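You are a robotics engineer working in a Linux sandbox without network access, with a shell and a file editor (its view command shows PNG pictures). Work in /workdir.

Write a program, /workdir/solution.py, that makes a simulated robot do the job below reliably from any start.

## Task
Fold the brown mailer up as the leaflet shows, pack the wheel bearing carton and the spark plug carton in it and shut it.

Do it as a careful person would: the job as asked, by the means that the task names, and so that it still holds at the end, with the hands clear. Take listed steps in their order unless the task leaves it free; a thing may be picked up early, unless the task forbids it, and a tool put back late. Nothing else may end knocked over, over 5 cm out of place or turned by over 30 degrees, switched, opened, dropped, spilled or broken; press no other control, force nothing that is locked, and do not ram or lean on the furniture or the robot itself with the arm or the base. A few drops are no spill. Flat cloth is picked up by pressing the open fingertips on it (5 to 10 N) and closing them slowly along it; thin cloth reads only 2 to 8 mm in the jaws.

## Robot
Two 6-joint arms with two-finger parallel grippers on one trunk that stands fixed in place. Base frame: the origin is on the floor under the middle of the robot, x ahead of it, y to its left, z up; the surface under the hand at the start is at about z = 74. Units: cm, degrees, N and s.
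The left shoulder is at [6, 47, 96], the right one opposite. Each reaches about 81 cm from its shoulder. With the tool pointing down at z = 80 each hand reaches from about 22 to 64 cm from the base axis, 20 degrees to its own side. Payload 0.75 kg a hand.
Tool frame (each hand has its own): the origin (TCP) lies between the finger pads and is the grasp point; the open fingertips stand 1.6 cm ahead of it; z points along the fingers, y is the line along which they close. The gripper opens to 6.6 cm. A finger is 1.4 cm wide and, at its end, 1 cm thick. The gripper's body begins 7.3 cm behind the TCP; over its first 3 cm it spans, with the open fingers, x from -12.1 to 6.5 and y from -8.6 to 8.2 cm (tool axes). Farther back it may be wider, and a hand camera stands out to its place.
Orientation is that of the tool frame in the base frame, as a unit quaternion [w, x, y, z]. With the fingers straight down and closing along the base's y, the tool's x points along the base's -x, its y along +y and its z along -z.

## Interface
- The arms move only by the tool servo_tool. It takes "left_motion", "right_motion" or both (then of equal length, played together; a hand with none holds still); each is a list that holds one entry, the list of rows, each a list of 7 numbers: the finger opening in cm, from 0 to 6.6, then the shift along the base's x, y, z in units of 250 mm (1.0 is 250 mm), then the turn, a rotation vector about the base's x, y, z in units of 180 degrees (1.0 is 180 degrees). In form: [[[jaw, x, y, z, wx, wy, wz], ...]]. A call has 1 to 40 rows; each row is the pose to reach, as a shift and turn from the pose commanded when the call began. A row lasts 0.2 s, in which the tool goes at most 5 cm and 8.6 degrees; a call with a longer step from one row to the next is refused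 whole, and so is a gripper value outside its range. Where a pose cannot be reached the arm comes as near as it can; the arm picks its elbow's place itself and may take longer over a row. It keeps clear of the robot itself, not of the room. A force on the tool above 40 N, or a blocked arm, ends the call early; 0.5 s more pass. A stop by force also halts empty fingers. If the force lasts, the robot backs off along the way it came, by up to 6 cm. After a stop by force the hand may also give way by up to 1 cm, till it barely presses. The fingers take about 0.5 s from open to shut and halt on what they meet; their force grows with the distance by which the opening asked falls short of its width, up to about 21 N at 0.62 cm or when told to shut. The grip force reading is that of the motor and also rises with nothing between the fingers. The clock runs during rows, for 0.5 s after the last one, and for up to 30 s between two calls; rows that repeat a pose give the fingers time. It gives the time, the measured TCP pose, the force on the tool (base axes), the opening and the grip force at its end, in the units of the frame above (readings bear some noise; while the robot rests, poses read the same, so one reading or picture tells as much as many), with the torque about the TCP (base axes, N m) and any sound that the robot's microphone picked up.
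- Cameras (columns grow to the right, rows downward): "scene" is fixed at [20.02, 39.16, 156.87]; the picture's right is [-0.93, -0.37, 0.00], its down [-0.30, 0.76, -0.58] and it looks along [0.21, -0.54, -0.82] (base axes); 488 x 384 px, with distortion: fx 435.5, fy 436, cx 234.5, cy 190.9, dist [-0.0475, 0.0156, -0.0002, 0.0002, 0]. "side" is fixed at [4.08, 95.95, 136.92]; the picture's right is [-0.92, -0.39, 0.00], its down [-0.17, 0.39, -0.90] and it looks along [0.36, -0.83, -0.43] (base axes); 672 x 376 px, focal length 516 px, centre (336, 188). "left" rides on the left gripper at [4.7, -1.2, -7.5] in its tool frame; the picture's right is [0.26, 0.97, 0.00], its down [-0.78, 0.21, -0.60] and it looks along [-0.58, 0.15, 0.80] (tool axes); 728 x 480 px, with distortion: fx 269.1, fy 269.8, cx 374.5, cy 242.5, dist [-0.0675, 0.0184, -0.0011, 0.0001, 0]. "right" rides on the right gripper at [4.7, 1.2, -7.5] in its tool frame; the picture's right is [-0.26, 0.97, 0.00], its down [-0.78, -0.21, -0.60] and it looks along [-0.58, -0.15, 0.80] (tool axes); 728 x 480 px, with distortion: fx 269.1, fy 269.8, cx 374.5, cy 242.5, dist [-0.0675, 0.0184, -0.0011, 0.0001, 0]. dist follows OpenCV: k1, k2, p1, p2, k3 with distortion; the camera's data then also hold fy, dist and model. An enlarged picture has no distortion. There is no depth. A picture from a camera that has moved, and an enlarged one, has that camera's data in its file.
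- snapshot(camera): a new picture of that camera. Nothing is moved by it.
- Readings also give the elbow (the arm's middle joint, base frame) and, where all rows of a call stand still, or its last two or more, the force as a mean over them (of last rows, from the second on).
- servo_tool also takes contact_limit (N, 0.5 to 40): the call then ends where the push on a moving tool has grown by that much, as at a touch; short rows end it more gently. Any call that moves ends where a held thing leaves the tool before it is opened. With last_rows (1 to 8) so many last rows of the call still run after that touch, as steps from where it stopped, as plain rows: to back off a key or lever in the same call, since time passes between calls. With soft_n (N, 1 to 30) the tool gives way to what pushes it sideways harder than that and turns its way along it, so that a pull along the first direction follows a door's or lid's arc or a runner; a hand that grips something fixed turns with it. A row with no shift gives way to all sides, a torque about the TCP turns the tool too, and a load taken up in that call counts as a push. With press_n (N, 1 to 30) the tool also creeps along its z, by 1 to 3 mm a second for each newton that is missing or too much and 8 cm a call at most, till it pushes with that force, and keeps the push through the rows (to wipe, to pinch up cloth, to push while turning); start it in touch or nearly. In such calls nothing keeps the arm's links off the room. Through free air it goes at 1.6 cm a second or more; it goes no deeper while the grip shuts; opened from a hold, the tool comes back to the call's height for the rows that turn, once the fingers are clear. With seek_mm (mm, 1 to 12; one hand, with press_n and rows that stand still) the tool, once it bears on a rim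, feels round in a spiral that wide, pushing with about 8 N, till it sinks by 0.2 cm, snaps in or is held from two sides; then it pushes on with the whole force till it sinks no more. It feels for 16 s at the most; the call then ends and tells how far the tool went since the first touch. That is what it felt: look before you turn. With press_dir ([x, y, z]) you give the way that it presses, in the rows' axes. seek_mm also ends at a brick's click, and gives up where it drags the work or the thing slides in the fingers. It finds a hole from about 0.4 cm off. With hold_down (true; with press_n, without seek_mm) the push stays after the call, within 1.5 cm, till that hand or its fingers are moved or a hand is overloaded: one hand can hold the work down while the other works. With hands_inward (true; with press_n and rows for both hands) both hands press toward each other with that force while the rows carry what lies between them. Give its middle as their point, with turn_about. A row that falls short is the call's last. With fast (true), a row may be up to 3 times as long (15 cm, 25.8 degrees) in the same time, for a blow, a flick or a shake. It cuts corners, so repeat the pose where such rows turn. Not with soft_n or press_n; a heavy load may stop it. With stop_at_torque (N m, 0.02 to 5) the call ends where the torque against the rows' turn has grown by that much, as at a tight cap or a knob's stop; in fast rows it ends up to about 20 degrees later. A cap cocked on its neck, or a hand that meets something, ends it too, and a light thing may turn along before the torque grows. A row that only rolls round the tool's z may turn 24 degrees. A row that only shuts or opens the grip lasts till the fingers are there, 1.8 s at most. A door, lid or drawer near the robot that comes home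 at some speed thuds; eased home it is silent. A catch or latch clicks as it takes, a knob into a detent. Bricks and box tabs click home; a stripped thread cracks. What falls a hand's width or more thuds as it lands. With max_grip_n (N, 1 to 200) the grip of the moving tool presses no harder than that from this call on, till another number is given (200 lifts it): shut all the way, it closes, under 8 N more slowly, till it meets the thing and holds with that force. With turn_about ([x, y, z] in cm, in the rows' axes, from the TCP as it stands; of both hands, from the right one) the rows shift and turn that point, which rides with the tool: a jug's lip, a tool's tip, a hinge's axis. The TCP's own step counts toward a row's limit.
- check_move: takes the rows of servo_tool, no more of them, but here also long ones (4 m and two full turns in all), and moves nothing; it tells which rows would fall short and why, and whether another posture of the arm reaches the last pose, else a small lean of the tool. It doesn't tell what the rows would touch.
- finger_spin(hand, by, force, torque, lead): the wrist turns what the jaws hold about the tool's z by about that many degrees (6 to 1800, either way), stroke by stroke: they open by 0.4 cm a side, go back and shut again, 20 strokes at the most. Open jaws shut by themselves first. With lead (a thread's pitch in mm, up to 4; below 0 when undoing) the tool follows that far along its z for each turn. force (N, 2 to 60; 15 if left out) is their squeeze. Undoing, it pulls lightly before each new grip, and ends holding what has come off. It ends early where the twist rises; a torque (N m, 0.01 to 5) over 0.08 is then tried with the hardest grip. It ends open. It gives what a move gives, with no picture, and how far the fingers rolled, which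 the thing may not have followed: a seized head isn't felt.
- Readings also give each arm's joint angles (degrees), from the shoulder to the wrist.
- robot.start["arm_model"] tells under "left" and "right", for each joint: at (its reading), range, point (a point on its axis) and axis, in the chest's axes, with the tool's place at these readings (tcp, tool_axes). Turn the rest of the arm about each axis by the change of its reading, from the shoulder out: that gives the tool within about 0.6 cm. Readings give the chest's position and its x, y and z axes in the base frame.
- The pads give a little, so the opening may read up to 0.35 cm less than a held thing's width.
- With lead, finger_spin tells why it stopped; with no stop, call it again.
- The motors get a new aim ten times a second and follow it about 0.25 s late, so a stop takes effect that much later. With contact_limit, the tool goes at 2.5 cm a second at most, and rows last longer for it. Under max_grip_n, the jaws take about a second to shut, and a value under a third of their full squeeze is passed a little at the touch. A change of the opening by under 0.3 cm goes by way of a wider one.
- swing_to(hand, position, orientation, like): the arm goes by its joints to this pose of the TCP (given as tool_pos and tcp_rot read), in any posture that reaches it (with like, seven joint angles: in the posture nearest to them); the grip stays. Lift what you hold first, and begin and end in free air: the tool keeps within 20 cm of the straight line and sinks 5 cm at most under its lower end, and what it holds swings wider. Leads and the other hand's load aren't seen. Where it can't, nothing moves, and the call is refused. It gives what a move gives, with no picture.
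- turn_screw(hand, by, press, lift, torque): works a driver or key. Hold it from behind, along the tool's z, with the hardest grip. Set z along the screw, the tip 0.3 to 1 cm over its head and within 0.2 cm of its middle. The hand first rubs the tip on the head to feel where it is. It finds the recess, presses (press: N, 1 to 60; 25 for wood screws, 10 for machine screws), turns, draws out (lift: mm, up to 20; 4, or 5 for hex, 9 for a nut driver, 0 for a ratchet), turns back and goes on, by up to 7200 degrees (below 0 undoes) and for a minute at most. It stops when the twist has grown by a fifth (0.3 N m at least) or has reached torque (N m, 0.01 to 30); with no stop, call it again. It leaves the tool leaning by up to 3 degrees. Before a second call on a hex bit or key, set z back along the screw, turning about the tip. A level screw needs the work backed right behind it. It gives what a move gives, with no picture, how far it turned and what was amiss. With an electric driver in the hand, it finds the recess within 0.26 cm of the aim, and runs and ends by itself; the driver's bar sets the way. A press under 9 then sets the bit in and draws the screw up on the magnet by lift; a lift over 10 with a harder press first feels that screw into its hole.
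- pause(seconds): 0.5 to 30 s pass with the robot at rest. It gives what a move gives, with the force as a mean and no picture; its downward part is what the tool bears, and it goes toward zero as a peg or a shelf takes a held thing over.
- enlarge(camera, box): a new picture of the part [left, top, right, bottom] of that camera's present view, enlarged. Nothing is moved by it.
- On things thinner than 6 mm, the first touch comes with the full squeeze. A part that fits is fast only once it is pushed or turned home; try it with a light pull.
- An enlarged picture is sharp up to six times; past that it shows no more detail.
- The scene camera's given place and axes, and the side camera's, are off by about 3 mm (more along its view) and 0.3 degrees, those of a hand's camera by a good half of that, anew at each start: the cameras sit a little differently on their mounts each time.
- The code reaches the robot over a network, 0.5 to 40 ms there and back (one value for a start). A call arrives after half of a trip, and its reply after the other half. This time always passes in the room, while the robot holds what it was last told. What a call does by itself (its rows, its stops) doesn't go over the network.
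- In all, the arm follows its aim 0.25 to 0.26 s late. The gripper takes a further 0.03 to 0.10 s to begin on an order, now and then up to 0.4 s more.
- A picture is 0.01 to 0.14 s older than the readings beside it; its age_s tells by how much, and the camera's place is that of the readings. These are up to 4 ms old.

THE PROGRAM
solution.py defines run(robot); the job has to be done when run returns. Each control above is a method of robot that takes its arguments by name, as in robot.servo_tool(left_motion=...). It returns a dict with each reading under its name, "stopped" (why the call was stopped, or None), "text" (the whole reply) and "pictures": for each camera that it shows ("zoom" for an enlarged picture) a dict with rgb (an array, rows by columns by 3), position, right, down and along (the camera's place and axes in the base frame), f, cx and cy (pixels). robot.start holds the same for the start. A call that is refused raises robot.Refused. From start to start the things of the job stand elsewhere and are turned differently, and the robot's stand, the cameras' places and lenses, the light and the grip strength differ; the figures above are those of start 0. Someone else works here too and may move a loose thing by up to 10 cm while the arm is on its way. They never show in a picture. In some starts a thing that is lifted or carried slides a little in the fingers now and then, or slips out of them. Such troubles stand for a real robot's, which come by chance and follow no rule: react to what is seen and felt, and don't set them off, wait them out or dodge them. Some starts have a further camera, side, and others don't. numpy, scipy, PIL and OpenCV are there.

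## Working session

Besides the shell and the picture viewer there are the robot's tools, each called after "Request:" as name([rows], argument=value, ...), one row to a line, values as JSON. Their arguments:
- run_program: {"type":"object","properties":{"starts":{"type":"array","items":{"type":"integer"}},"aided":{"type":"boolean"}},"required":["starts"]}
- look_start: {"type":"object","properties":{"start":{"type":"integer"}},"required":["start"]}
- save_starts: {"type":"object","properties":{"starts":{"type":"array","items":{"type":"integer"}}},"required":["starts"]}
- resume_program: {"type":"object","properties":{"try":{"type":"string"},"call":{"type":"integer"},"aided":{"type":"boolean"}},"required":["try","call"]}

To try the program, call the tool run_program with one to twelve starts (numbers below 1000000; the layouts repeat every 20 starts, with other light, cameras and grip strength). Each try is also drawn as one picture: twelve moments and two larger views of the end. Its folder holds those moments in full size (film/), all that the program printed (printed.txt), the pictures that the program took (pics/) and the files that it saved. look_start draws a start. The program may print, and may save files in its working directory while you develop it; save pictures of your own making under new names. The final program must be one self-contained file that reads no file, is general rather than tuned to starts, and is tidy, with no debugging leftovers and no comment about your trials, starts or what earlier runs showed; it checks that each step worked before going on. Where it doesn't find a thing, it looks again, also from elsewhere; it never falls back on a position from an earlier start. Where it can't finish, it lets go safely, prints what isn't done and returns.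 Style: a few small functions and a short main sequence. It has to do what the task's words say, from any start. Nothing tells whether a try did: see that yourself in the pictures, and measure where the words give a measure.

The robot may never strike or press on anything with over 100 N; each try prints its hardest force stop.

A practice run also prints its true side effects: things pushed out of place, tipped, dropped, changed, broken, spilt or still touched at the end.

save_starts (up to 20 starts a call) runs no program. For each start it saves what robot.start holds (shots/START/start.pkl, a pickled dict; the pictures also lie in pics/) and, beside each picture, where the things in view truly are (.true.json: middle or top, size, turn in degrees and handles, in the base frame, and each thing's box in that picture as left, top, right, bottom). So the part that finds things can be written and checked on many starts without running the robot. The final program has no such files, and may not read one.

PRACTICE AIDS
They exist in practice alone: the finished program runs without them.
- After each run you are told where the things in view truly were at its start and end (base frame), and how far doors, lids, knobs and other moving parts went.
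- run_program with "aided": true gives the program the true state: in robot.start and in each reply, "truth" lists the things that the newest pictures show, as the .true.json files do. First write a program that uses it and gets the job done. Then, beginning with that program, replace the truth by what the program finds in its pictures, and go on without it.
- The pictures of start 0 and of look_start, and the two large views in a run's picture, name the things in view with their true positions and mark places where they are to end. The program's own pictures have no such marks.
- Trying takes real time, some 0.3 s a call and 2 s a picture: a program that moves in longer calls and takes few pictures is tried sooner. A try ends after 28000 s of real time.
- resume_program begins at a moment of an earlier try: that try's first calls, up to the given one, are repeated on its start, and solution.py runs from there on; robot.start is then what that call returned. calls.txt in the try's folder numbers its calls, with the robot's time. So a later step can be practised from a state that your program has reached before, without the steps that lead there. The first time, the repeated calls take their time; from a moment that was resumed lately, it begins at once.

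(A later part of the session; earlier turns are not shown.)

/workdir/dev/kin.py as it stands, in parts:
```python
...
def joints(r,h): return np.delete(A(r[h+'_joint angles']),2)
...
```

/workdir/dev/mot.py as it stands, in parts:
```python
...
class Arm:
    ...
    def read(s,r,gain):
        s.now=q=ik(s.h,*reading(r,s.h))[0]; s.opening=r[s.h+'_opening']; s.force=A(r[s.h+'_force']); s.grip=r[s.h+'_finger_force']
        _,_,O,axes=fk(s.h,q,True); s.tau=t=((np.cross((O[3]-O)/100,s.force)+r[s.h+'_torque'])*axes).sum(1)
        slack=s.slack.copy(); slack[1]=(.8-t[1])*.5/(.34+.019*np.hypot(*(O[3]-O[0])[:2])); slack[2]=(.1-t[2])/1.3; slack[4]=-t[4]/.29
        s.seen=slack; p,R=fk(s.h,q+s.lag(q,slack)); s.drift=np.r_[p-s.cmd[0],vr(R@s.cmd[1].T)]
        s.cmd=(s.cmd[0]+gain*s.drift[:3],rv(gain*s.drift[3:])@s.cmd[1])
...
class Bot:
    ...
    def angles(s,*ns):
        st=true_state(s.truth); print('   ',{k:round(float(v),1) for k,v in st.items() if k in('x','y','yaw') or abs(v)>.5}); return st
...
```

View /workdir/pics/m.png

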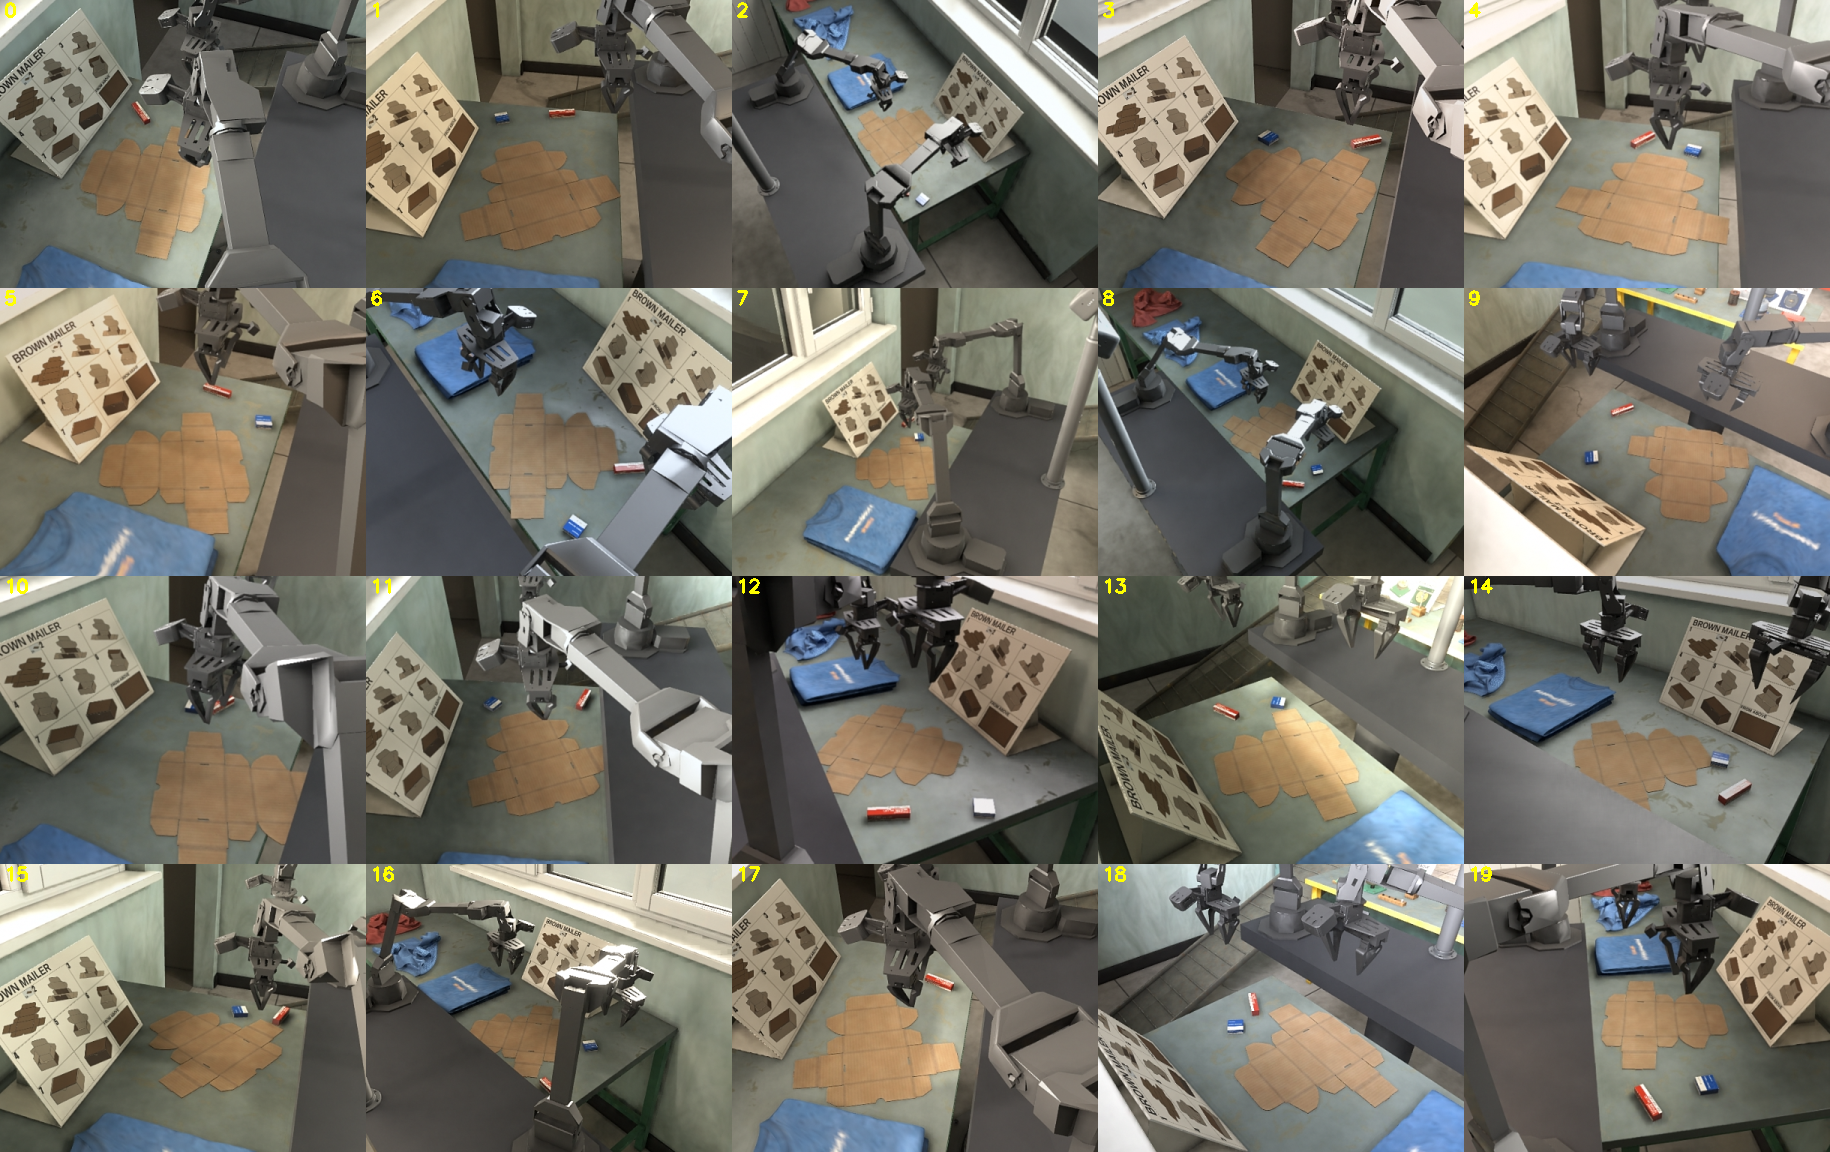

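```bash
mkdir -p /workdir/src && cd /workdir/src && cat > a_geometry.py <<'E'
"""Fold the brown mailer, pack the two cartons in it and shut it.

Lengths are in cm and angles in degrees. A pose is (point, rotation matrix) of the middle between
the fingertips. Mailer coordinates: u to its right, v toward the lid, z up, from the middle of its base.
"""
from itertools import product

import cv2
import numpy as np
from scipy.spatial.transform import Rotation

A = np.array
UP = A([0, 0, 1.0])
TABLE = 74.0
TIP = 1.6
SIDE = {'left': 1, 'right': -1}
HAND = {-1: 'left', 1: 'right'}
FLANGE = A([[0, 0, 1.0], [0, 1, 0], [-1, 0, 0]])


class Failed(Exception):
    """A step that could not be done."""


def norm(v):
    return np.linalg.norm(v, axis=-1)


def unit(v):
    return A(v, float) / norm(v)


def cs(angle):
    return np.cos(np.radians(angle)), np.sin(np.radians(angle))


def wrap(angle, period=360):
    return (angle + period / 2) % period - period / 2


def rot(vector):
    """Rotation matrix of a rotation vector."""
    return cv2.Rodrigues(np.radians(A(vector, float)))[0]


def rotvec(R):
    return Rotation.from_matrix(R).as_rotvec(degrees=True)


def rx(angle):
    return rot([angle, 0, 0])


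def ry(angle):
    return rot([0, angle, 0])


def rz(angle):
    return rot([0, 0, angle])


def frame(z, x):
    """Tool axes with the fingers along z and the camera side toward x."""
    z = unit(z)
    x = unit(A(x, float) - z * np.dot(x, z))
    return np.c_[x, np.cross(z, x), z]


def hom(p, R):
    T = np.eye(4)
    T[:3, :3], T[:3, 3] = R, p
    return T


def apply(T, points):
    return A(points, float) @ T[:3, :3].T + T[:3, 3]


def shoulder(hand):
    return A([6, 47.0 * SIDE[hand], 96])


def chain(hand, q):
    """Shoulder, elbow, wrist, joint axes and tool axes at joint angles q."""
    s = SIDE[hand]
    R1 = rz(-s * q[0])
    R3 = R1 @ ry(q[1] + q[2] - 90)
    R4 = R3 @ rx(-s * q[3])
    R = R4 @ ry(q[4]) @ rx(-s * q[5]) @ FLANGE
    elbow = shoulder(hand) + R1 @ ry(q[1]) @ [6, 0, 30]
    axes = A([-s * UP, R1[:, 1], R1[:, 1], -s * R3[:, 0], R4[:, 1], -s * R[:, 2]])
    return shoulder(hand), elbow, elbow + 30 * R3[:, 0], axes, R


def forward(hand, q):
    _, _, wrist, _, R = chain(hand, q)
    return wrist + (20 + TIP) * R[:, 2], R


def stretch(hand, p, R):
    """Vector from the shoulder to the wrist."""
    return p - (20 + TIP) * R[:, 2] - shoulder(hand)


def inverse(hand, p, R):
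    s, d, upper = SIDE[hand], stretch(hand, p, R), np.hypot(6, 30)
    span, heading = norm(d), np.degrees(np.arctan2(d[1], d[0]))
    cosines = [(span ** 2 + 36) / (2 * upper * span), (span ** 2 - upper ** 2 - 900) / (60 * upper)]
    lift, bend = np.degrees(np.arccos(np.clip(cosines, -1, 1)))
    q1, q2 = 78.69 - np.degrees(np.arcsin(d[2] / span)) - lift, bend + 11.31
    M = (rz(heading) @ ry(q1 + q2 - 90)).T @ R @ FLANGE.T
    wrist = [-s * np.arctan2(M[1, 0], -M[2, 0]), np.arccos(np.clip(M[0, 0], -1, 1)), -s * np.arctan2(M[0, 1], M[0, 2])]
    return np.r_[-s * heading, q1, q2, np.degrees(wrist)]


def strain(hand, p, R):
    """Near zero for a pose that the arm reaches with ease."""
    q = inverse(hand, p, R)
    excess = [norm(stretch(hand, p, R)) - 57.5, (abs(q[5]) - 140) / 10, (abs(q[3]) - 100) / 10, (q[4] - 115) / 3, (25 - q[4]) / 5]
    return np.maximum(excess, 0).sum() + abs(q[5]) / 500


def natural(hand, p, lean=0):
    """Tool axes with an unrolled wrist and the fingers leaning away from the shoulder."""
    out = unit((p - shoulder(hand)) * [1, 1, 0])
    return rot(np.cross(out, UP) * lean) @ frame(-UP, -out)


def hand_boxes(jaw):
    """The gripper as boxes in tool axes: camera, body, fingers."""
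    boxes = [((2.3, 6.5), (-2.6, 2.6), (-11.5, -8.7)), ((-2.3, 2.3), (-8, 8), (-11.3, -8.8)),
             ((-12.1, -7), (-2.3, 2.3), (-15, -10.8)), ((-7, 2.3), (-3, 3), (-15, -12)), ((-4, 4), (-4, 4), (-25, -12))]
    for s, (z0, z1, x, y) in product((-1, 1), ((-1.5, 0, .7, 1), (-3.2, -1.5, 1.3, 1.6), (-5, -3.2, 2, 2.4), (-8.8, -5, 2.8, 2.8))):
        boxes.append(((-x, x), sorted((s * jaw / 2, s * (jaw / 2 + y))), (z0, z1)))
    return A(boxes)


# The mailer's panels: parent, a point of the crease, the crease's axis and the outline in the flat blank.
THICK = 0.16


def mirrored(half):
    return half + [(-u, v) for u, v in half[::-1]]


def blank_panels():
    panels = {
        'base': (None, (0, 0), (1, 0), mirrored([(8.58, -4.6), (8.58, 4.6)])),
        'front': ('base', (0, -4.6), (-1, 0), mirrored([(.01, -9.4), (.6, -9.6), (.95, -10), (1.08, -10.45), (8.34, -10.45), (8.34, -4.6)])),
        'back': ('base', (0, 4.6), (1, 0), mirrored([(8.34, 4.6), (8.34, 10.5)])),
        'lid': ('back', (0, 10.5), (1, 0), mirrored([(7.77, 10.5), (7.77, 19.45)])),
        'tuck': ('lid', (0, 19.45), (1, 0), mirrored([(7.36, 19.45), (7.36, 22.6), (7.18, 23.5), (6.7, 24.2), (6, 24.65), (5.2, 24.8)]))}
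    for s, side in HAND.items():
        for name, parent, u, outline in (
                ('outer', 'base', 8.58, [(8.58, -4.65), (14.47, -4.65), (14.47, 4.65), (8.58, 4.65)]),
                ('top', side + ' outer', 14.47, [(14.47, -4.38), (14.96, -4.36), (14.96, 4.36), (14.47, 4.38)]),
                ('inner', side + ' top', 14.96, [(14.96, -4.36), (20.62, -4.08), (20.62, 4.08), (14.96, 4.36)]),
                ('front ear', 'front', 8.34, [(8.34, -10.3), (10, -10.22), (12.47, -8.75), (12.47, -5.2), (12.05, -4.8), (8.34, -4.8)]),
                ('back ear', 'back', 8.34, [(8.34, 4.8), (12.05, 4.8), (12.47, 5.2), (12.47, 8.75), (10, 10.22), (8.34, 10.3)]),
                ('wing', 'lid', 7.77, [(7.77, 10.7), (8.6, 10.85), (9.5, 11.2), (10.3, 11.7), (11.2, 12.4), (12, 13.3),
                                       (12.82, 14.45), (12.82, 17.15), (7.77, 18.95)])):
            panels[f'{side} {name}'] = (parent, (s * u, 0), (0, -s), [(s * a, b) for a, b in outline][::s])
    return panels


PANELS = blank_panels()
CREASES = list(PANELS)[1:]


def place(state):
    """Each panel's transform from blank to base coordinates; state holds x, y, yaw and the creases' angles."""
    T = {'base': hom([state['x'], state['y'], TABLE + THICK / 2], rz(state['yaw']))}
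    for name in CREASES:
        parent, at, axis, _ = PANELS[name]
        R, at = rot(A([*axis, 0]) * state.get(name, 0)), A([*at, 0])
        T[name] = T[parent] @ hom(at - R @ at, R)
    return T


def edge_points(name, spacing):
    """Points along a panel's outline, each with the outline's direction."""
    corners = A([(u, v, 0) for u, v in PANELS[name][3]])
    return [(a + (b - a) * t, unit(b - a)) for a, b in zip(corners, np.roll(corners, -1, 0))
            for t in np.linspace(0, 1, int(norm(b - a) / spacing) + 1, endpoint=False)]


EDGE_PANEL, EDGE, ALONG = map(A, zip(*[(i, *e) for i, name in enumerate(PANELS) for e in edge_points(name, .5)]))


def in_room(state, points, panel=EDGE_PANEL):
    """Blank points, each on its panel, in base coordinates."""
    T = A(list(place(state).values()))[panel]
    return np.einsum('nij,nj->ni', T[:, :3, :3], points) + T[:, :3, 3]
E
cat > b_vision.py <<'E'


# Seeing

def reading(reply, hand):
    w, x, y, z = reply[hand + '_tcp_rot']
    R = Rotation.from_quat([x, y, z, w]).as_matrix()
    return A(reply[hand + '_tool_pos']) + TIP * R[:, 2], R


def sample(image, xy):
    """Interpolated values at pixel positions, NaN outside the picture."""
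    flat = np.nan_to_num(xy).reshape(len(xy), -1, 2).astype('f')
    values = cv2.remap(image, flat[..., 0], flat[..., 1], cv2.INTER_LINEAR, borderValue=(np.nan,) * 3)
    return values.reshape(xy.shape[:-1] + image.shape[2:])


def cardness(rgb):
    return (rgb[..., 0] - .6 * rgb[..., 1] - .4 * rgb[..., 2]) / (rgb.sum(-1) + 25)


def new_calibration():
    """Per camera its mounting error and the cardness of table and card; per arm its joints' errors."""
    keys = [*SIDE, *(camera + ' mount' for camera in ('scene', 'side', *SIDE))]
    return {key: np.zeros(6) for key in keys}


class View:
    """One picture with the robot's posture at that moment."""

    def __init__(self, camera, picture, reply, cal):
        self.camera, self.picture = camera, picture
        self.joints = {hand: inverse(hand, *reading(reply, hand)) for hand in SIDE}
        self.jaws = {hand: reply[hand + '_opening'] for hand in SIDE}
        self.mount = hom(picture['position'], np.c_[picture['right'], picture['down'], picture['along']])
        if camera in SIDE:
            self.mount = np.linalg.inv(hom(*reading(reply, camera))) @ self.mount
        self.rgb = cv2.GaussianBlur(picture['rgb'].astype('f'), (0, 0), .7)
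        self.update(cal)

    def pose(self, cal):
        error = cal[self.camera + ' mount']
        T = self.mount @ hom(error[:3], rot(error[3:]))
        return hom(*forward(self.camera, self.joints[self.camera] + cal[self.camera])) @ T if self.camera in SIDE else T

    def update(self, cal):
        """Work out the camera's place, the robot's pixels and how much each pixel looks like card (0 to 1)."""
        self.T, colour = self.pose(cal), cardness(self.rgb)
        self.robot = self.robot_mask(cal)
        table = np.median(colour)
        table, card = cal.get(self.camera + ' colours', (table, table + .12))
        self.card = np.clip((colour - table) / (card - table), 0, 1).astype('f')

    def project(self, points, T=None):
        T, c = self.T if T is None else T, self.picture
        d = (points - T[:3, 3]) @ T[:3, :3]
        x, y = (d[..., i] / np.maximum(d[..., 2], .5) for i in (0, 1))
        k1, k2, p1, p2, _ = c.get('dist', np.zeros(5))
        r = np.minimum(x * x + y * y, 4)
        g = 1 + k1 * r + k2 * r * r
        x, y = x * g + 2 * p1 * x * y + p2 * (r + 2 * x * x), y * g + p1 * (r + 2 * y * y) + 2 * p2 * x * y
        return np.clip(np.stack([x * c['f'] + c['cx'], y * c.get('fy', c['f']) + c['cy']], -1), -1e4, 1e4)

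    def rays(self, pixels):
        c = self.picture
        K = A([[c['f'], 0, c['cx']], [0, c.get('fy', c['f']), c['cy']], [0, 0, 1]], float)
        xy = cv2.undistortPoints(A(pixels, float).reshape(-1, 1, 2), K, A(c.get('dist', np.zeros(5)), float))[:, 0]
        return np.c_[xy, np.ones(len(xy))] @ self.T[:3, :3].T

    def robot_mask(self, cal):
        height, width = self.rgb.shape[:2]
        grid = np.stack(np.meshgrid(np.arange(3, width, 6), np.arange(3, height, 6)), -1)
        rays, solids = self.rays(grid), [(np.eye(4), A([((-20, 19), (-60, 60), (80, 84))]))]
        for hand, q in self.joints.items():
            base, elbow, wrist, axes, _ = chain(hand, q + cal[hand])
            own = int(hand == self.camera)
            boxes = hand_boxes(self.jaws[hand])[own:] + A([-1, 1]) * (.15 if own else .7)
            solids.append((hom(*forward(hand, q + cal[hand])), boxes))
            for a, b in ((base - 13 * UP, base), (base, elbow), (elbow, wrist)):
                solids.append((hom(a, frame(b - a, axes[1])), A([((-5, 5), (-6, 6), (-4, norm(b - a) + 4))])))
        hit = np.zeros(len(rays), bool)
        for T, boxes in solids:
            origin, slopes = (self.T[:3, 3] - T[:3, 3]) @ T[:3, :3], 1 / (rays @ T[:3, :3] + 1e-9)
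            for box in boxes:
                a, b = (box[:, 0] - origin) * slopes, (box[:, 1] - origin) * slopes
                hit |= np.maximum(np.minimum(a, b).max(1), 0) < np.maximum(a, b).min(1)
        mask = cv2.dilate(hit.reshape(grid.shape[:2]).astype('f'), np.ones((2, 2)))
        return cv2.resize(mask, (width, height))

    def render(self, room, T=None, scale=1):
        """The mailer's silhouette, given its edge points."""
        T = self.T if T is None else T
        mask = np.zeros((A(self.rgb.shape[:2]) * scale).astype(int), np.uint8)
        pixels = np.round(((self.project(room, T) + .5) * scale - .5) * 8).astype(np.int32)
        ahead = (room - T[:3, 3]) @ T[:3, 2] > 1
        for i in range(len(PANELS)):
            outline = pixels[ahead & (EDGE_PANEL == i)]
            if len(outline) > 2:
                cv2.fillPoly(mask, [outline], 1, shift=3)
        return mask

    def contour(self, state, T):
        """The edge points that lie on the silhouette: panel, blank point, pixel and outward normal."""
        inner = EDGE + ALONG * .1
        room = in_room(state, inner)
        middle, ahead, beside, above = (self.project(in_room(state, inner + d), T) for d in
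                                        (0, ALONG * .05, np.cross(ALONG, UP) * .05, UP * .05))
        normal = (ahead - middle)[:, ::-1] * [1, -1]
        normal *= (np.sign(((beside - middle) * normal).sum(1)) / (norm(normal) + 1e-9))[:, None]
        points = inner + np.sign(((above - middle) * normal).sum(1))[:, None] * UP * THICK / 2
        pixels = self.project(in_room(state, points), T)
        outside = pixels[:, None] + normal[:, None] * A([2, 4, 6])[:, None]
        covered = sample(self.render(in_room(state, EDGE), T, 2).astype('f'), outside * 2 + .5).max(1) + sample(self.robot, outside).max(1)
        keep = (covered == 0) & ((room - T[:3, 3]) @ T[:3, 2] > 3)
        return EDGE_PANEL[keep], points[keep], pixels[keep], normal[keep]

    def match(self, state, T, reach):
        """The contour's points, each moved to the strongest card edge within reach (pixels)."""
        panel, points, pixels, normal = self.contour(state, T)
        if not len(panel):
            return panel, points, pixels, normal
        steps, k = np.arange(-reach - 3, reach + 4), np.arange(len(panel))
        line = pixels[:, None] + normal[:, None] * steps[:, None]
        card = sample(self.card, line)
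        drop = (card[:, 1:-5] + card[:, 2:-4] - card[:, 4:-2] - card[:, 5:-1]) / 2
        drop = np.nan_to_num(drop * (sample(self.robot, line)[:, 6:] == 0))
        best = np.argmax(drop * (1 - .4 * (steps[3:-3] / reach) ** 2), 1)
        i = np.clip(best, 1, 2 * reach - 1)
        bend = np.minimum(drop[k, i - 1] - 2 * drop[k, i] + drop[k, i + 1], -1e-6)
        shift = i - reach + np.clip((drop[k, i - 1] - drop[k, i + 1]) / 2 / bend, -1, 1)
        keep = (drop[k, best] > .25) & (best == i)
        return panel[keep], points[keep], (pixels + normal * shift[:, None])[keep], normal[keep]

    def pixel_size(self, point):
        return norm(point - self.T[:3, 3]) / self.picture['f']


def fit(views, known, spread, reaches):
    """Adjust the entries of known (mailer state and calibration) that spread names, so that the silhouettes fit.

    Returns the adjusted entries and the share of the expected contour that was found."""
    sigma = np.concatenate([np.atleast_1d(s) for s in spread.values()])
    cuts = np.cumsum([np.size(s) for s in spread.values()])[:-1]

    def varied(x):
        parts = np.split(x * sigma, cuts)
        return {**known, **{key: known[key] + d.reshape(np.shape(known[key])) for key, d in zip(spread, parts)}}

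    def misses(x, found):
        now = varied(x)
        panel, points, pixels, normal = map(np.concatenate, zip(*found))
        rooms = np.split(in_room(now, points, panel), np.cumsum([len(f[0]) for f in found])[:-1])
        return ((np.concatenate([v.project(r, v.pose(now)) for v, r in zip(views, rooms)]) - pixels) * normal).sum(1)

    x = np.zeros(len(sigma))
    for reach in reaches:
        now = varied(x)
        found = [v.match(now, v.pose(now), reach) for v in views]
        miss = misses(x, found)
        slope = np.stack([(misses(x + d * 1e-3, found) - miss) * 1e3 for d in np.eye(len(x))], 1)
        step = 0 * x
        for widen in np.linspace(3, 1, 10):
            scale = max(reach / 6, 1) * widen
            weight = .1 / (scale ** 2 + (miss + slope @ step) ** 2)
            step = -np.linalg.solve(slope.T * weight @ slope + np.eye(len(x)), slope.T @ (weight * miss) + x)
        x = x + step
    now = varied(x)
    expected = sum(len(v.contour(now, v.pose(now))[0]) for v in views)
    return now, (abs(misses(x, found)) < 2).sum() / (expected + 20)


def find_blank(views):
    """Search the table for the flat blank; returns its state and the share of it that was seen."""
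    xs, ys = np.arange(0, 85, .5), np.arange(-50, 50, .5)
    ground = np.stack([*np.meshgrid(xs, ys), np.full((len(ys), len(xs)), TABLE)], -1)
    votes = 0
    for view in views:
        evidence = np.maximum(2 * view.card - 1, view.robot - 1)
        votes = votes + np.nan_to_num(sample(evidence, view.project(ground))) * ((ground - view.T[:3, 3]) @ view.T[:3, 2] > 1)
    votes, best = np.clip(votes, -1, 1).astype('f'), (-1e9,)
    for yaw in range(-180, 180, 3):
        corners, shape = in_room({'x': 27, 'y': 27, 'yaw': yaw}, EDGE)[:, :2] * 2, np.zeros((109, 109), 'f')
        for i in range(len(PANELS)):
            cv2.fillPoly(shape, [np.round(corners[EDGE_PANEL == i]).astype(np.int32)], 1)
        score = cv2.filter2D(votes, -1, shape, borderType=cv2.BORDER_CONSTANT) / shape.sum()
        row, column = np.unravel_index(score.argmax(), score.shape)
        best = max(best, (score.max(), xs[column], ys[row], yaw))
    return dict(dict.fromkeys(CREASES, 0.0), x=best[1], y=best[2], yaw=float(best[3])), best[0]


def learn_colours(views, state, cal):
    """Note for each camera how table and card look in it."""
    room = in_room(state, EDGE)
    for camera in {view.camera for view in views}:
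        table, card = [], []
        for view in (v for v in views if v.camera == camera):
            mask, colour, free = view.render(room), cardness(view.rgb), view.robot == 0
            table.append(colour[free & (cv2.dilate(mask, np.ones((25, 25))) > cv2.dilate(mask, np.ones((7, 7))))])
            card.append(colour[free & (cv2.erode(mask, np.ones((5, 5))) > 0)])
        table, card = np.concatenate(table), np.concatenate(card)
        if min(len(table), len(card)) > 200 and np.median(card) > np.median(table) + .05:
            cal[camera + ' colours'] = (np.median(table), np.median(card))
    for view in views:
        view.update(cal)


def calibrate(views, state, cal):
    """Fit the joints' and cameras' errors to pictures of the flat blank; returns the state and how well all agree."""
    spread = {'x': 2, 'y': 2, 'yaw': 4}
    for camera in sorted({view.camera for view in views}):
        spread[camera + ' mount'] = np.full(6, .15 if camera in SIDE else .3)
        if camera in SIDE:
            spread[camera] = A([.6, .5, .5, 1.8, 1.8, 2.5])
    for reaches in ((40, 30, 20, 12), (12, 6, 4, 3)):
        zero = new_calibration()
        known, agreement = fit(views, {**cal, **state}, spread, reaches)
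        state = {key: known[key] for key in state}
        cal.update({key: known[key] for key in zero})
        for view in views:
            view.update(cal)
        learn_colours(views, state, cal)
    return state, agreement
E
cd /workdir && cat > lib.py <<'E'
import pickle,json,glob,sys,time,os
for f in sorted(glob.glob('/workdir/src/[ab]_*.py')): exec(open(f).read())
np.set_printoptions(precision=2,suppress=True,linewidth=200)
def shot(n):
    st=pickle.load(open(f'/workdir/shots/{n}/start.pkl','rb')); tr={}
    for f in glob.glob(f'/workdir/shots/{n}/pics/*.true.json'): tr.update({k['name']:k for k in json.load(open(f))['things']})
    return st,tr
def overlay(v,state=None):
    im=v.picture['rgb'][...,::-1].copy(); im[v.robot>.5]=im[v.robot>.5]//2+A([60,0,60],np.uint8)
    if state:
        for p in v.contour(state,v.T)[2]: cv2.circle(im,tuple(np.round(p).astype(int)),1,(0,0,255),-1)
    return im
def montage(ims,cols,W,name='/workdir/pics/m.png'):
    ims=[cv2.resize(i,None,fx=(s:=min(W/i.shape[1],W*.75/i.shape[0])),fy=s,interpolation=cv2.INTER_AREA if s<1 else cv2.INTER_CUBIC) for i in ims]; H=max(i.shape[0] for i in ims)
    out=np.zeros((H*((len(ims)+cols-1)//cols),W*cols,3),np.uint8)
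    for k,i in enumerate(ims): out[k//cols*H:k//cols*H+i.shape[0],k%cols*W:k%cols*W+i.shape[1]]=i[:,:W]
    cv2.imwrite(name,out)
E
cat > t.py <<'E'
exec(open('lib.py').read())
ims=[]
for n in range(20):
    st,tr=shot(n); cal=new_calibration(); t=time.time(); m=tr['brown mailer']; o=f'{n} '
    V={c:View(c,p,st,cal) for c,p in st['pictures'].items()}
    for cams in (['scene'],list(V),['left','right']):
        s,sc=find_blank([V[c] for c in cams]); o+=f"| {s['x']-m['centre'][0]:5.1f} {s['y']-m['centre'][1]:5.1f} {wrap(s['yaw']-m['yaw']):5.0f} s{sc:.2f} "
    print(o,'%.1fs'%(time.time()-t))
    if n in(0,8,16): ims+=[overlay(V[c],dict(x=m['centre'][0],y=m['centre'][1],yaw=m['yaw'])) for c in('scene','side','left','right')]
montage(ims,4,400)
E
python3 t.py
```

```text
0 |  -0.1  -0.1     0 s0.69 |  -0.1   0.4     0 s0.92 |  -1.1   1.9     0 s0.76  3.2s
1 |   0.0  -0.4    -1 s0.67 |   0.5  -0.4    -1 s0.90 |   2.0   0.1    -4 s0.55  3.2s
2 |  -0.9   0.0     1 s0.47 |   0.1   0.0     1 s0.83 |  -0.4   1.5     4 s0.52  3.0s
3 |  -0.2   0.5     1 s0.57 |  -0.2   0.5     1 s0.83 |  -2.2  -1.5     1 s0.47  3.0s
4 |   1.0  -0.1    -1 s0.61 |   0.5  -0.1    -1 s0.88 |   0.0  -0.1     2 s0.64  3.0s
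5 |   0.8  -0.8     0 s0.62 |   0.3  -0.3     0 s0.84 |  -1.2   0.2     0 s0.61  2.6s
6 |  -0.2  -0.3     0 s0.61 |  -0.2  -0.3     0 s0.83 |  -0.2   0.2    -3 s0.40  2.7s
7 |   0.3   0.2     2 s0.70 |  -0.2   0.2     2 s0.87 |   0.8  -1.8     5 s0.74  2.6s
8 |   0.8   0.8     1 s0.27 |   0.3   0.8    -2 s0.73 |   0.8   1.8     1 s0.37  2.8s
9 |  -0.2   0.3     1 s0.43 |  -0.2   0.3     1 s0.78 |  -0.7   1.8     1 s0.31  2.9s
10 |   0.2   0.5    -1 s0.56 |   0.2  -0.5     2 s0.75 |  -0.3  -0.5     2 s0.48  3.1s
11 |  -0.5   0.0     1 s0.81 |   0.0   0.5     1 s0.87 |   0.5   1.0    -2 s0.68  2.6s
12 |  -0.4   0.4     1 s0.53 |  -0.4  -0.1     1 s0.85 |  -0.9  -0.6     1 s0.36  2.6s
13 |   0.5   0.3    -1 s0.54 |   0.5   0.3    -1 s0.56 |   0.0  -1.7    -1 s0.31  2.9s
14 |   0.4   0.7    -1 s0.51 |  -0.1   0.2    -1 s0.81 |  -1.1  -1.3     2 s0.42  3.2s
15 |   0.4  -0.9     0 s0.83 |  -0.1  -0.9     0 s0.89 |  -1.1  -1.4    -6 s0.62  3.1s
16 |  -0.8   0.0    -1 s0.69 |  -0.3  -0.5    -1 s0.87 |  -2.3  -1.5    -1 s0.54  2.7s
17 |  -0.1  -0.3     0 s0.53 |  -0.1  -0.3     0 s0.87 |   1.9   1.7     0 s0.63  2.8s
18 |   0.7   0.6     1 s0.47 |   0.2   0.6     1 s0.85 |  -0.3   0.6     1 s0.49  3.1s
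19 |  -0.1  -0.1     1 s0.46 |   0.4  -0.1    -2 s0.79 |   1.4   1.4    -2 s0.48  2.9s
```

View /workdir/pics/m.png

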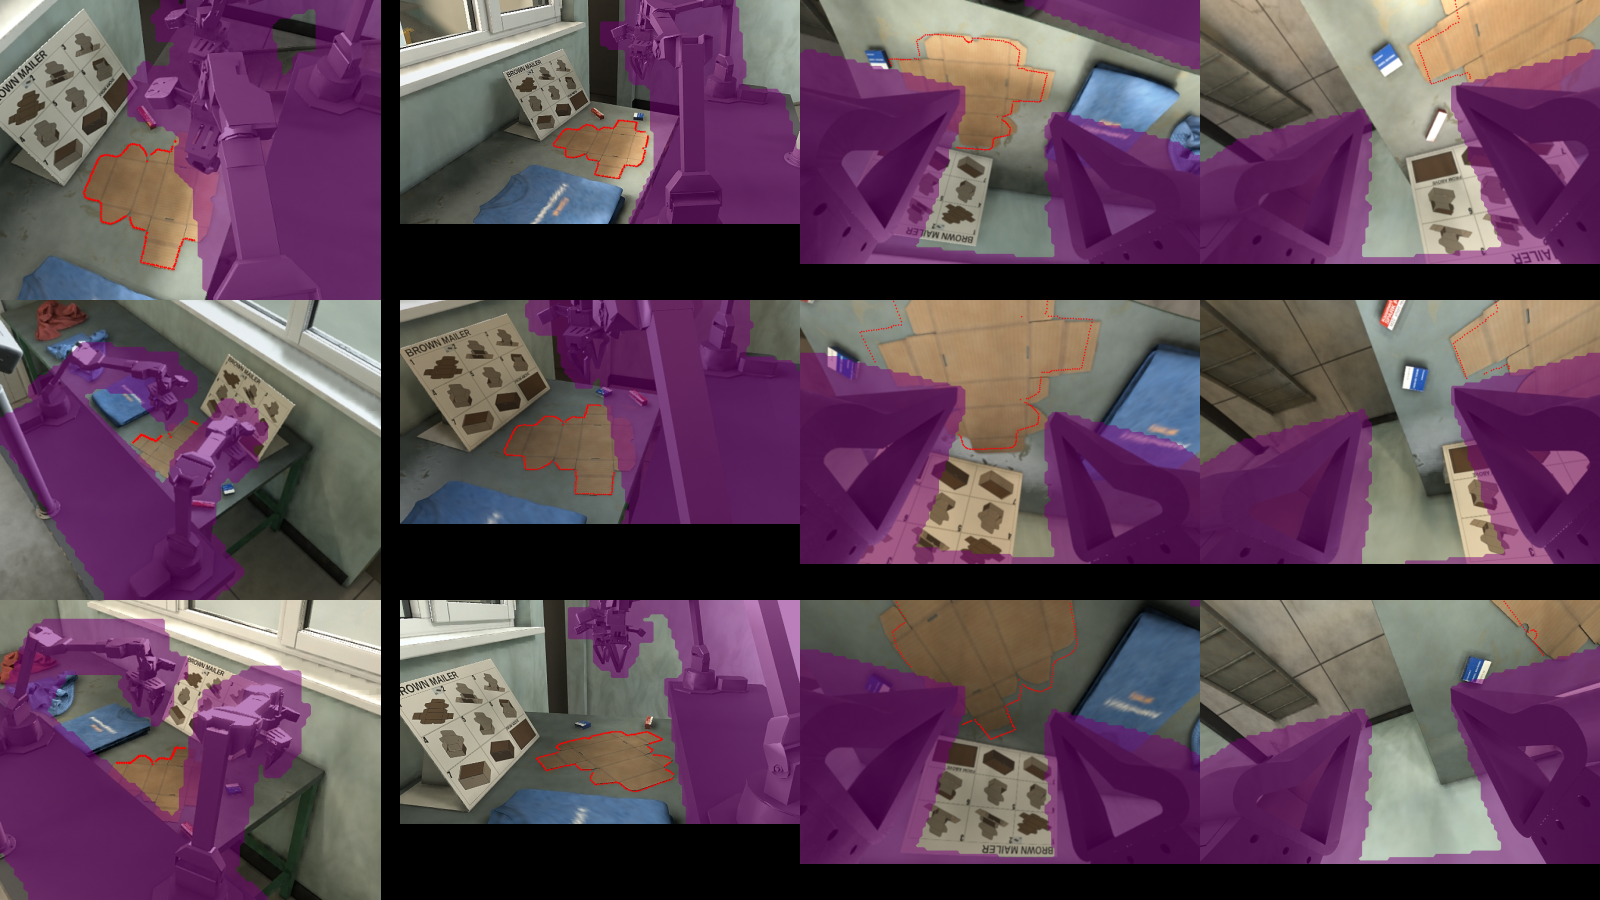

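```bash
cd /workdir; ls; wc -l src/* dev/*; cat src/a_geometry.py
```

```text
__pycache__
calfit.pkl
d.sh
dev
dry.py
geo.py
lib.py
mk.sh
mont.py
p.sh
pics
plot.py
q.sh
r.sh
rect.py
runs
shots
solution.py
src
start0
t.py
top.py
top2.py
  193 src/a_geometry.py
  222 src/b_vision.py
   13 dev/base.py
   37 dev/col.py
   15 dev/e1.py
   31 dev/e10.py
   29 dev/e11.py
   13 dev/e12.py
   22 dev/e13.py
   23 dev/e14.py
   22 dev/e15.py
   15 dev/e2.py
   11 dev/e3.py
   19 dev/e4.py
   17 dev/e5.py
   44 dev/e6.py
   17 dev/e7.py
   31 dev/e8.py
    9 dev/e9.py
   27 dev/kin.py
   94 dev/mot.py
   66 dev/old_base.py
  211 dev/steps.py
    1 dev/t1.py
  126 dev/vis.py
   15 dev/x.py
   54 dev/y.py
 1377 total
"""Fold the brown mailer, pack the two cartons in it and shut it.

Lengths are in cm and angles in degrees. A pose is (point, rotation matrix) of the middle between
the fingertips. Mailer coordinates: u to its right, v toward the lid, z up, from the middle of its base.
"""
from itertools import product

import cv2
import numpy as np
from scipy.spatial.transform import Rotation

A = np.array
UP = A([0, 0, 1.0])
TABLE = 74.0
TIP = 1.6
SIDE = {'left': 1, 'right': -1}
HAND = {-1: 'left', 1: 'right'}
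FLANGE = A([[0, 0, 1.0], [0, 1, 0], [-1, 0, 0]])


class Failed(Exception):
    """A step that could not be done."""


def norm(v):
    return np.linalg.norm(v, axis=-1)


def unit(v):
    return A(v, float) / norm(v)


def cs(angle):
    return np.cos(np.radians(angle)), np.sin(np.radians(angle))


def wrap(angle, period=360):
    return (angle + period / 2) % period - period / 2


def rot(vector):
    """Rotation matrix of a rotation vector."""
    return cv2.Rodrigues(np.radians(A(vector, float)))[0]


def rotvec(R):
    return Rotation.from_matrix(R).as_rotvec(degrees=True)


def rx(angle):
    return rot([angle, 0, 0])


def ry(angle):
    return rot([0, angle, 0])


def rz(angle):
    return rot([0, 0, angle])


def frame(z, x):
    """Tool axes with the fingers along z and the camera side toward x."""
    z = unit(z)
    x = unit(A(x, float) - z * np.dot(x, z))
    return np.c_[x, np.cross(z, x), z]


def hom(p, R):
    T = np.eye(4)
    T[:3, :3], T[:3, 3] = R, p
    return T


def apply(T, points):
    return A(points, float) @ T[:3, :3].T + T[:3, 3]


def shoulder(hand):
    return A([6, 47.0 * SIDE[hand], 96])


def chain(hand, q):
    """Shoulder, elbow, wrist, joint axes and tool axes at joint angles q."""
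    s = SIDE[hand]
    R1 = rz(-s * q[0])
    R3 = R1 @ ry(q[1] + q[2] - 90)
    R4 = R3 @ rx(-s * q[3])
    R = R4 @ ry(q[4]) @ rx(-s * q[5]) @ FLANGE
    elbow = shoulder(hand) + R1 @ ry(q[1]) @ [6, 0, 30]
    axes = A([-s * UP, R1[:, 1], R1[:, 1], -s * R3[:, 0], R4[:, 1], -s * R[:, 2]])
    return shoulder(hand), elbow, elbow + 30 * R3[:, 0], axes, R


def forward(hand, q):
    _, _, wrist, _, R = chain(hand, q)
    return wrist + (20 + TIP) * R[:, 2], R


def stretch(hand, p, R):
    """Vector from the shoulder to the wrist."""
    return p - (20 + TIP) * R[:, 2] - shoulder(hand)


def inverse(hand, p, R):
    s, d, upper = SIDE[hand], stretch(hand, p, R), np.hypot(6, 30)
    span, heading = norm(d), np.degrees(np.arctan2(d[1], d[0]))
    cosines = [(span ** 2 + 36) / (2 * upper * span), (span ** 2 - upper ** 2 - 900) / (60 * upper)]
    lift, bend = np.degrees(np.arccos(np.clip(cosines, -1, 1)))
    q1, q2 = 78.69 - np.degrees(np.arcsin(d[2] / span)) - lift, bend + 11.31
    M = (rz(heading) @ ry(q1 + q2 - 90)).T @ R @ FLANGE.T
    wrist = [-s * np.arctan2(M[1, 0], -M[2, 0]), np.arccos(np.clip(M[0, 0], -1, 1)), -s * np.arctan2(M[0, 1], M[0, 2])]
    return np.r_[-s * heading, q1, q2, np.degrees(wrist)]


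def strain(hand, p, R):
    """Near zero for a pose that the arm reaches with ease."""
    q = inverse(hand, p, R)
    excess = [norm(stretch(hand, p, R)) - 57.5, (abs(q[5]) - 140) / 10, (abs(q[3]) - 100) / 10, (q[4] - 115) / 3, (25 - q[4]) / 5]
    return np.maximum(excess, 0).sum() + abs(q[5]) / 500


def natural(hand, p, lean=0):
    """Tool axes with an unrolled wrist and the fingers leaning away from the shoulder."""
    out = unit((p - shoulder(hand)) * [1, 1, 0])
    return rot(np.cross(out, UP) * lean) @ frame(-UP, -out)


def hand_boxes(jaw):
    """The gripper as boxes in tool axes: camera, body, fingers."""
    boxes = [((2.3, 6.5), (-2.6, 2.6), (-11.5, -8.7)), ((-2.3, 2.3), (-8, 8), (-11.3, -8.8)),
             ((-12.1, -7), (-2.3, 2.3), (-15, -10.8)), ((-7, 2.3), (-3, 3), (-15, -12)), ((-4, 4), (-4, 4), (-25, -12))]
    for s, (z0, z1, x, y) in product((-1, 1), ((-1.5, 0, .7, 1), (-3.2, -1.5, 1.3, 1.6), (-5, -3.2, 2, 2.4), (-8.8, -5, 2.8, 2.8))):
        boxes.append(((-x, x), sorted((s * jaw / 2, s * (jaw / 2 + y))), (z0, z1)))
    return A(boxes)


# The mailer's panels: parent, a point of the crease, the crease's axis and the outline in the flat blank.
THICK = 0.16


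def mirrored(half):
    return half + [(-u, v) for u, v in half[::-1]]


def blank_panels():
    panels = {
        'base': (None, (0, 0), (1, 0), mirrored([(8.58, -4.6), (8.58, 4.6)])),
        'front': ('base', (0, -4.6), (-1, 0), mirrored([(.01, -9.4), (.6, -9.6), (.95, -10), (1.08, -10.45), (8.34, -10.45), (8.34, -4.6)])),
        'back': ('base', (0, 4.6), (1, 0), mirrored([(8.34, 4.6), (8.34, 10.5)])),
        'lid': ('back', (0, 10.5), (1, 0), mirrored([(7.77, 10.5), (7.77, 19.45)])),
        'tuck': ('lid', (0, 19.45), (1, 0), mirrored([(7.36, 19.45), (7.36, 22.6), (7.18, 23.5), (6.7, 24.2), (6, 24.65), (5.2, 24.8)]))}
    for s, side in HAND.items():
        for name, parent, u, outline in (
                ('outer', 'base', 8.58, [(8.58, -4.65), (14.47, -4.65), (14.47, 4.65), (8.58, 4.65)]),
                ('top', side + ' outer', 14.47, [(14.47, -4.38), (14.96, -4.36), (14.96, 4.36), (14.47, 4.38)]),
                ('inner', side + ' top', 14.96, [(14.96, -4.36), (20.62, -4.08), (20.62, 4.08), (14.96, 4.36)]),
                ('front ear', 'front', 8.34, [(8.34, -10.3), (10, -10.22), (12.47, -8.75), (12.47, -5.2), (12.05, -4.8), (8.34, -4.8)]),
                ('back ear', 'back', 8.34, [(8.34, 4.8), (12.05, 4.8), (12.47, 5.2), (12.47, 8.75), (10, 10.22), (8.34, 10.3)]),
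                ('wing', 'lid', 7.77, [(7.77, 10.7), (8.6, 10.85), (9.5, 11.2), (10.3, 11.7), (11.2, 12.4), (12, 13.3),
                                       (12.82, 14.45), (12.82, 17.15), (7.77, 18.95)])):
            panels[f'{side} {name}'] = (parent, (s * u, 0), (0, -s), [(s * a, b) for a, b in outline][::s])
    return panels


PANELS = blank_panels()
CREASES = list(PANELS)[1:]


def place(state):
    """Each panel's transform from blank to base coordinates; state holds x, y, yaw and the creases' angles."""
    T = {'base': hom([state['x'], state['y'], TABLE + THICK / 2], rz(state['yaw']))}
    for name in CREASES:
        parent, at, axis, _ = PANELS[name]
        R, at = rot(A([*axis, 0]) * state.get(name, 0)), A([*at, 0])
        T[name] = T[parent] @ hom(at - R @ at, R)
    return T


def edge_points(name, spacing):
    """Points along a panel's outline, each with the outline's direction."""
    corners = A([(u, v, 0) for u, v in PANELS[name][3]])
    return [(a + (b - a) * t, unit(b - a)) for a, b in zip(corners, np.roll(corners, -1, 0))
            for t in np.linspace(0, 1, int(norm(b - a) / spacing) + 1, endpoint=False)]


EDGE_PANEL, EDGE, ALONG = map(A, zip(*[(i, *e) for i, name in enumerate(PANELS) for e in edge_points(name, .5)]))


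def in_room(state, points, panel=EDGE_PANEL):
    """Blank points, each on its panel, in base coordinates."""
    T = A(list(place(state).values()))[panel]
    return np.einsum('nij,nj->ni', T[:, :3, :3], points) + T[:, :3, 3]
```

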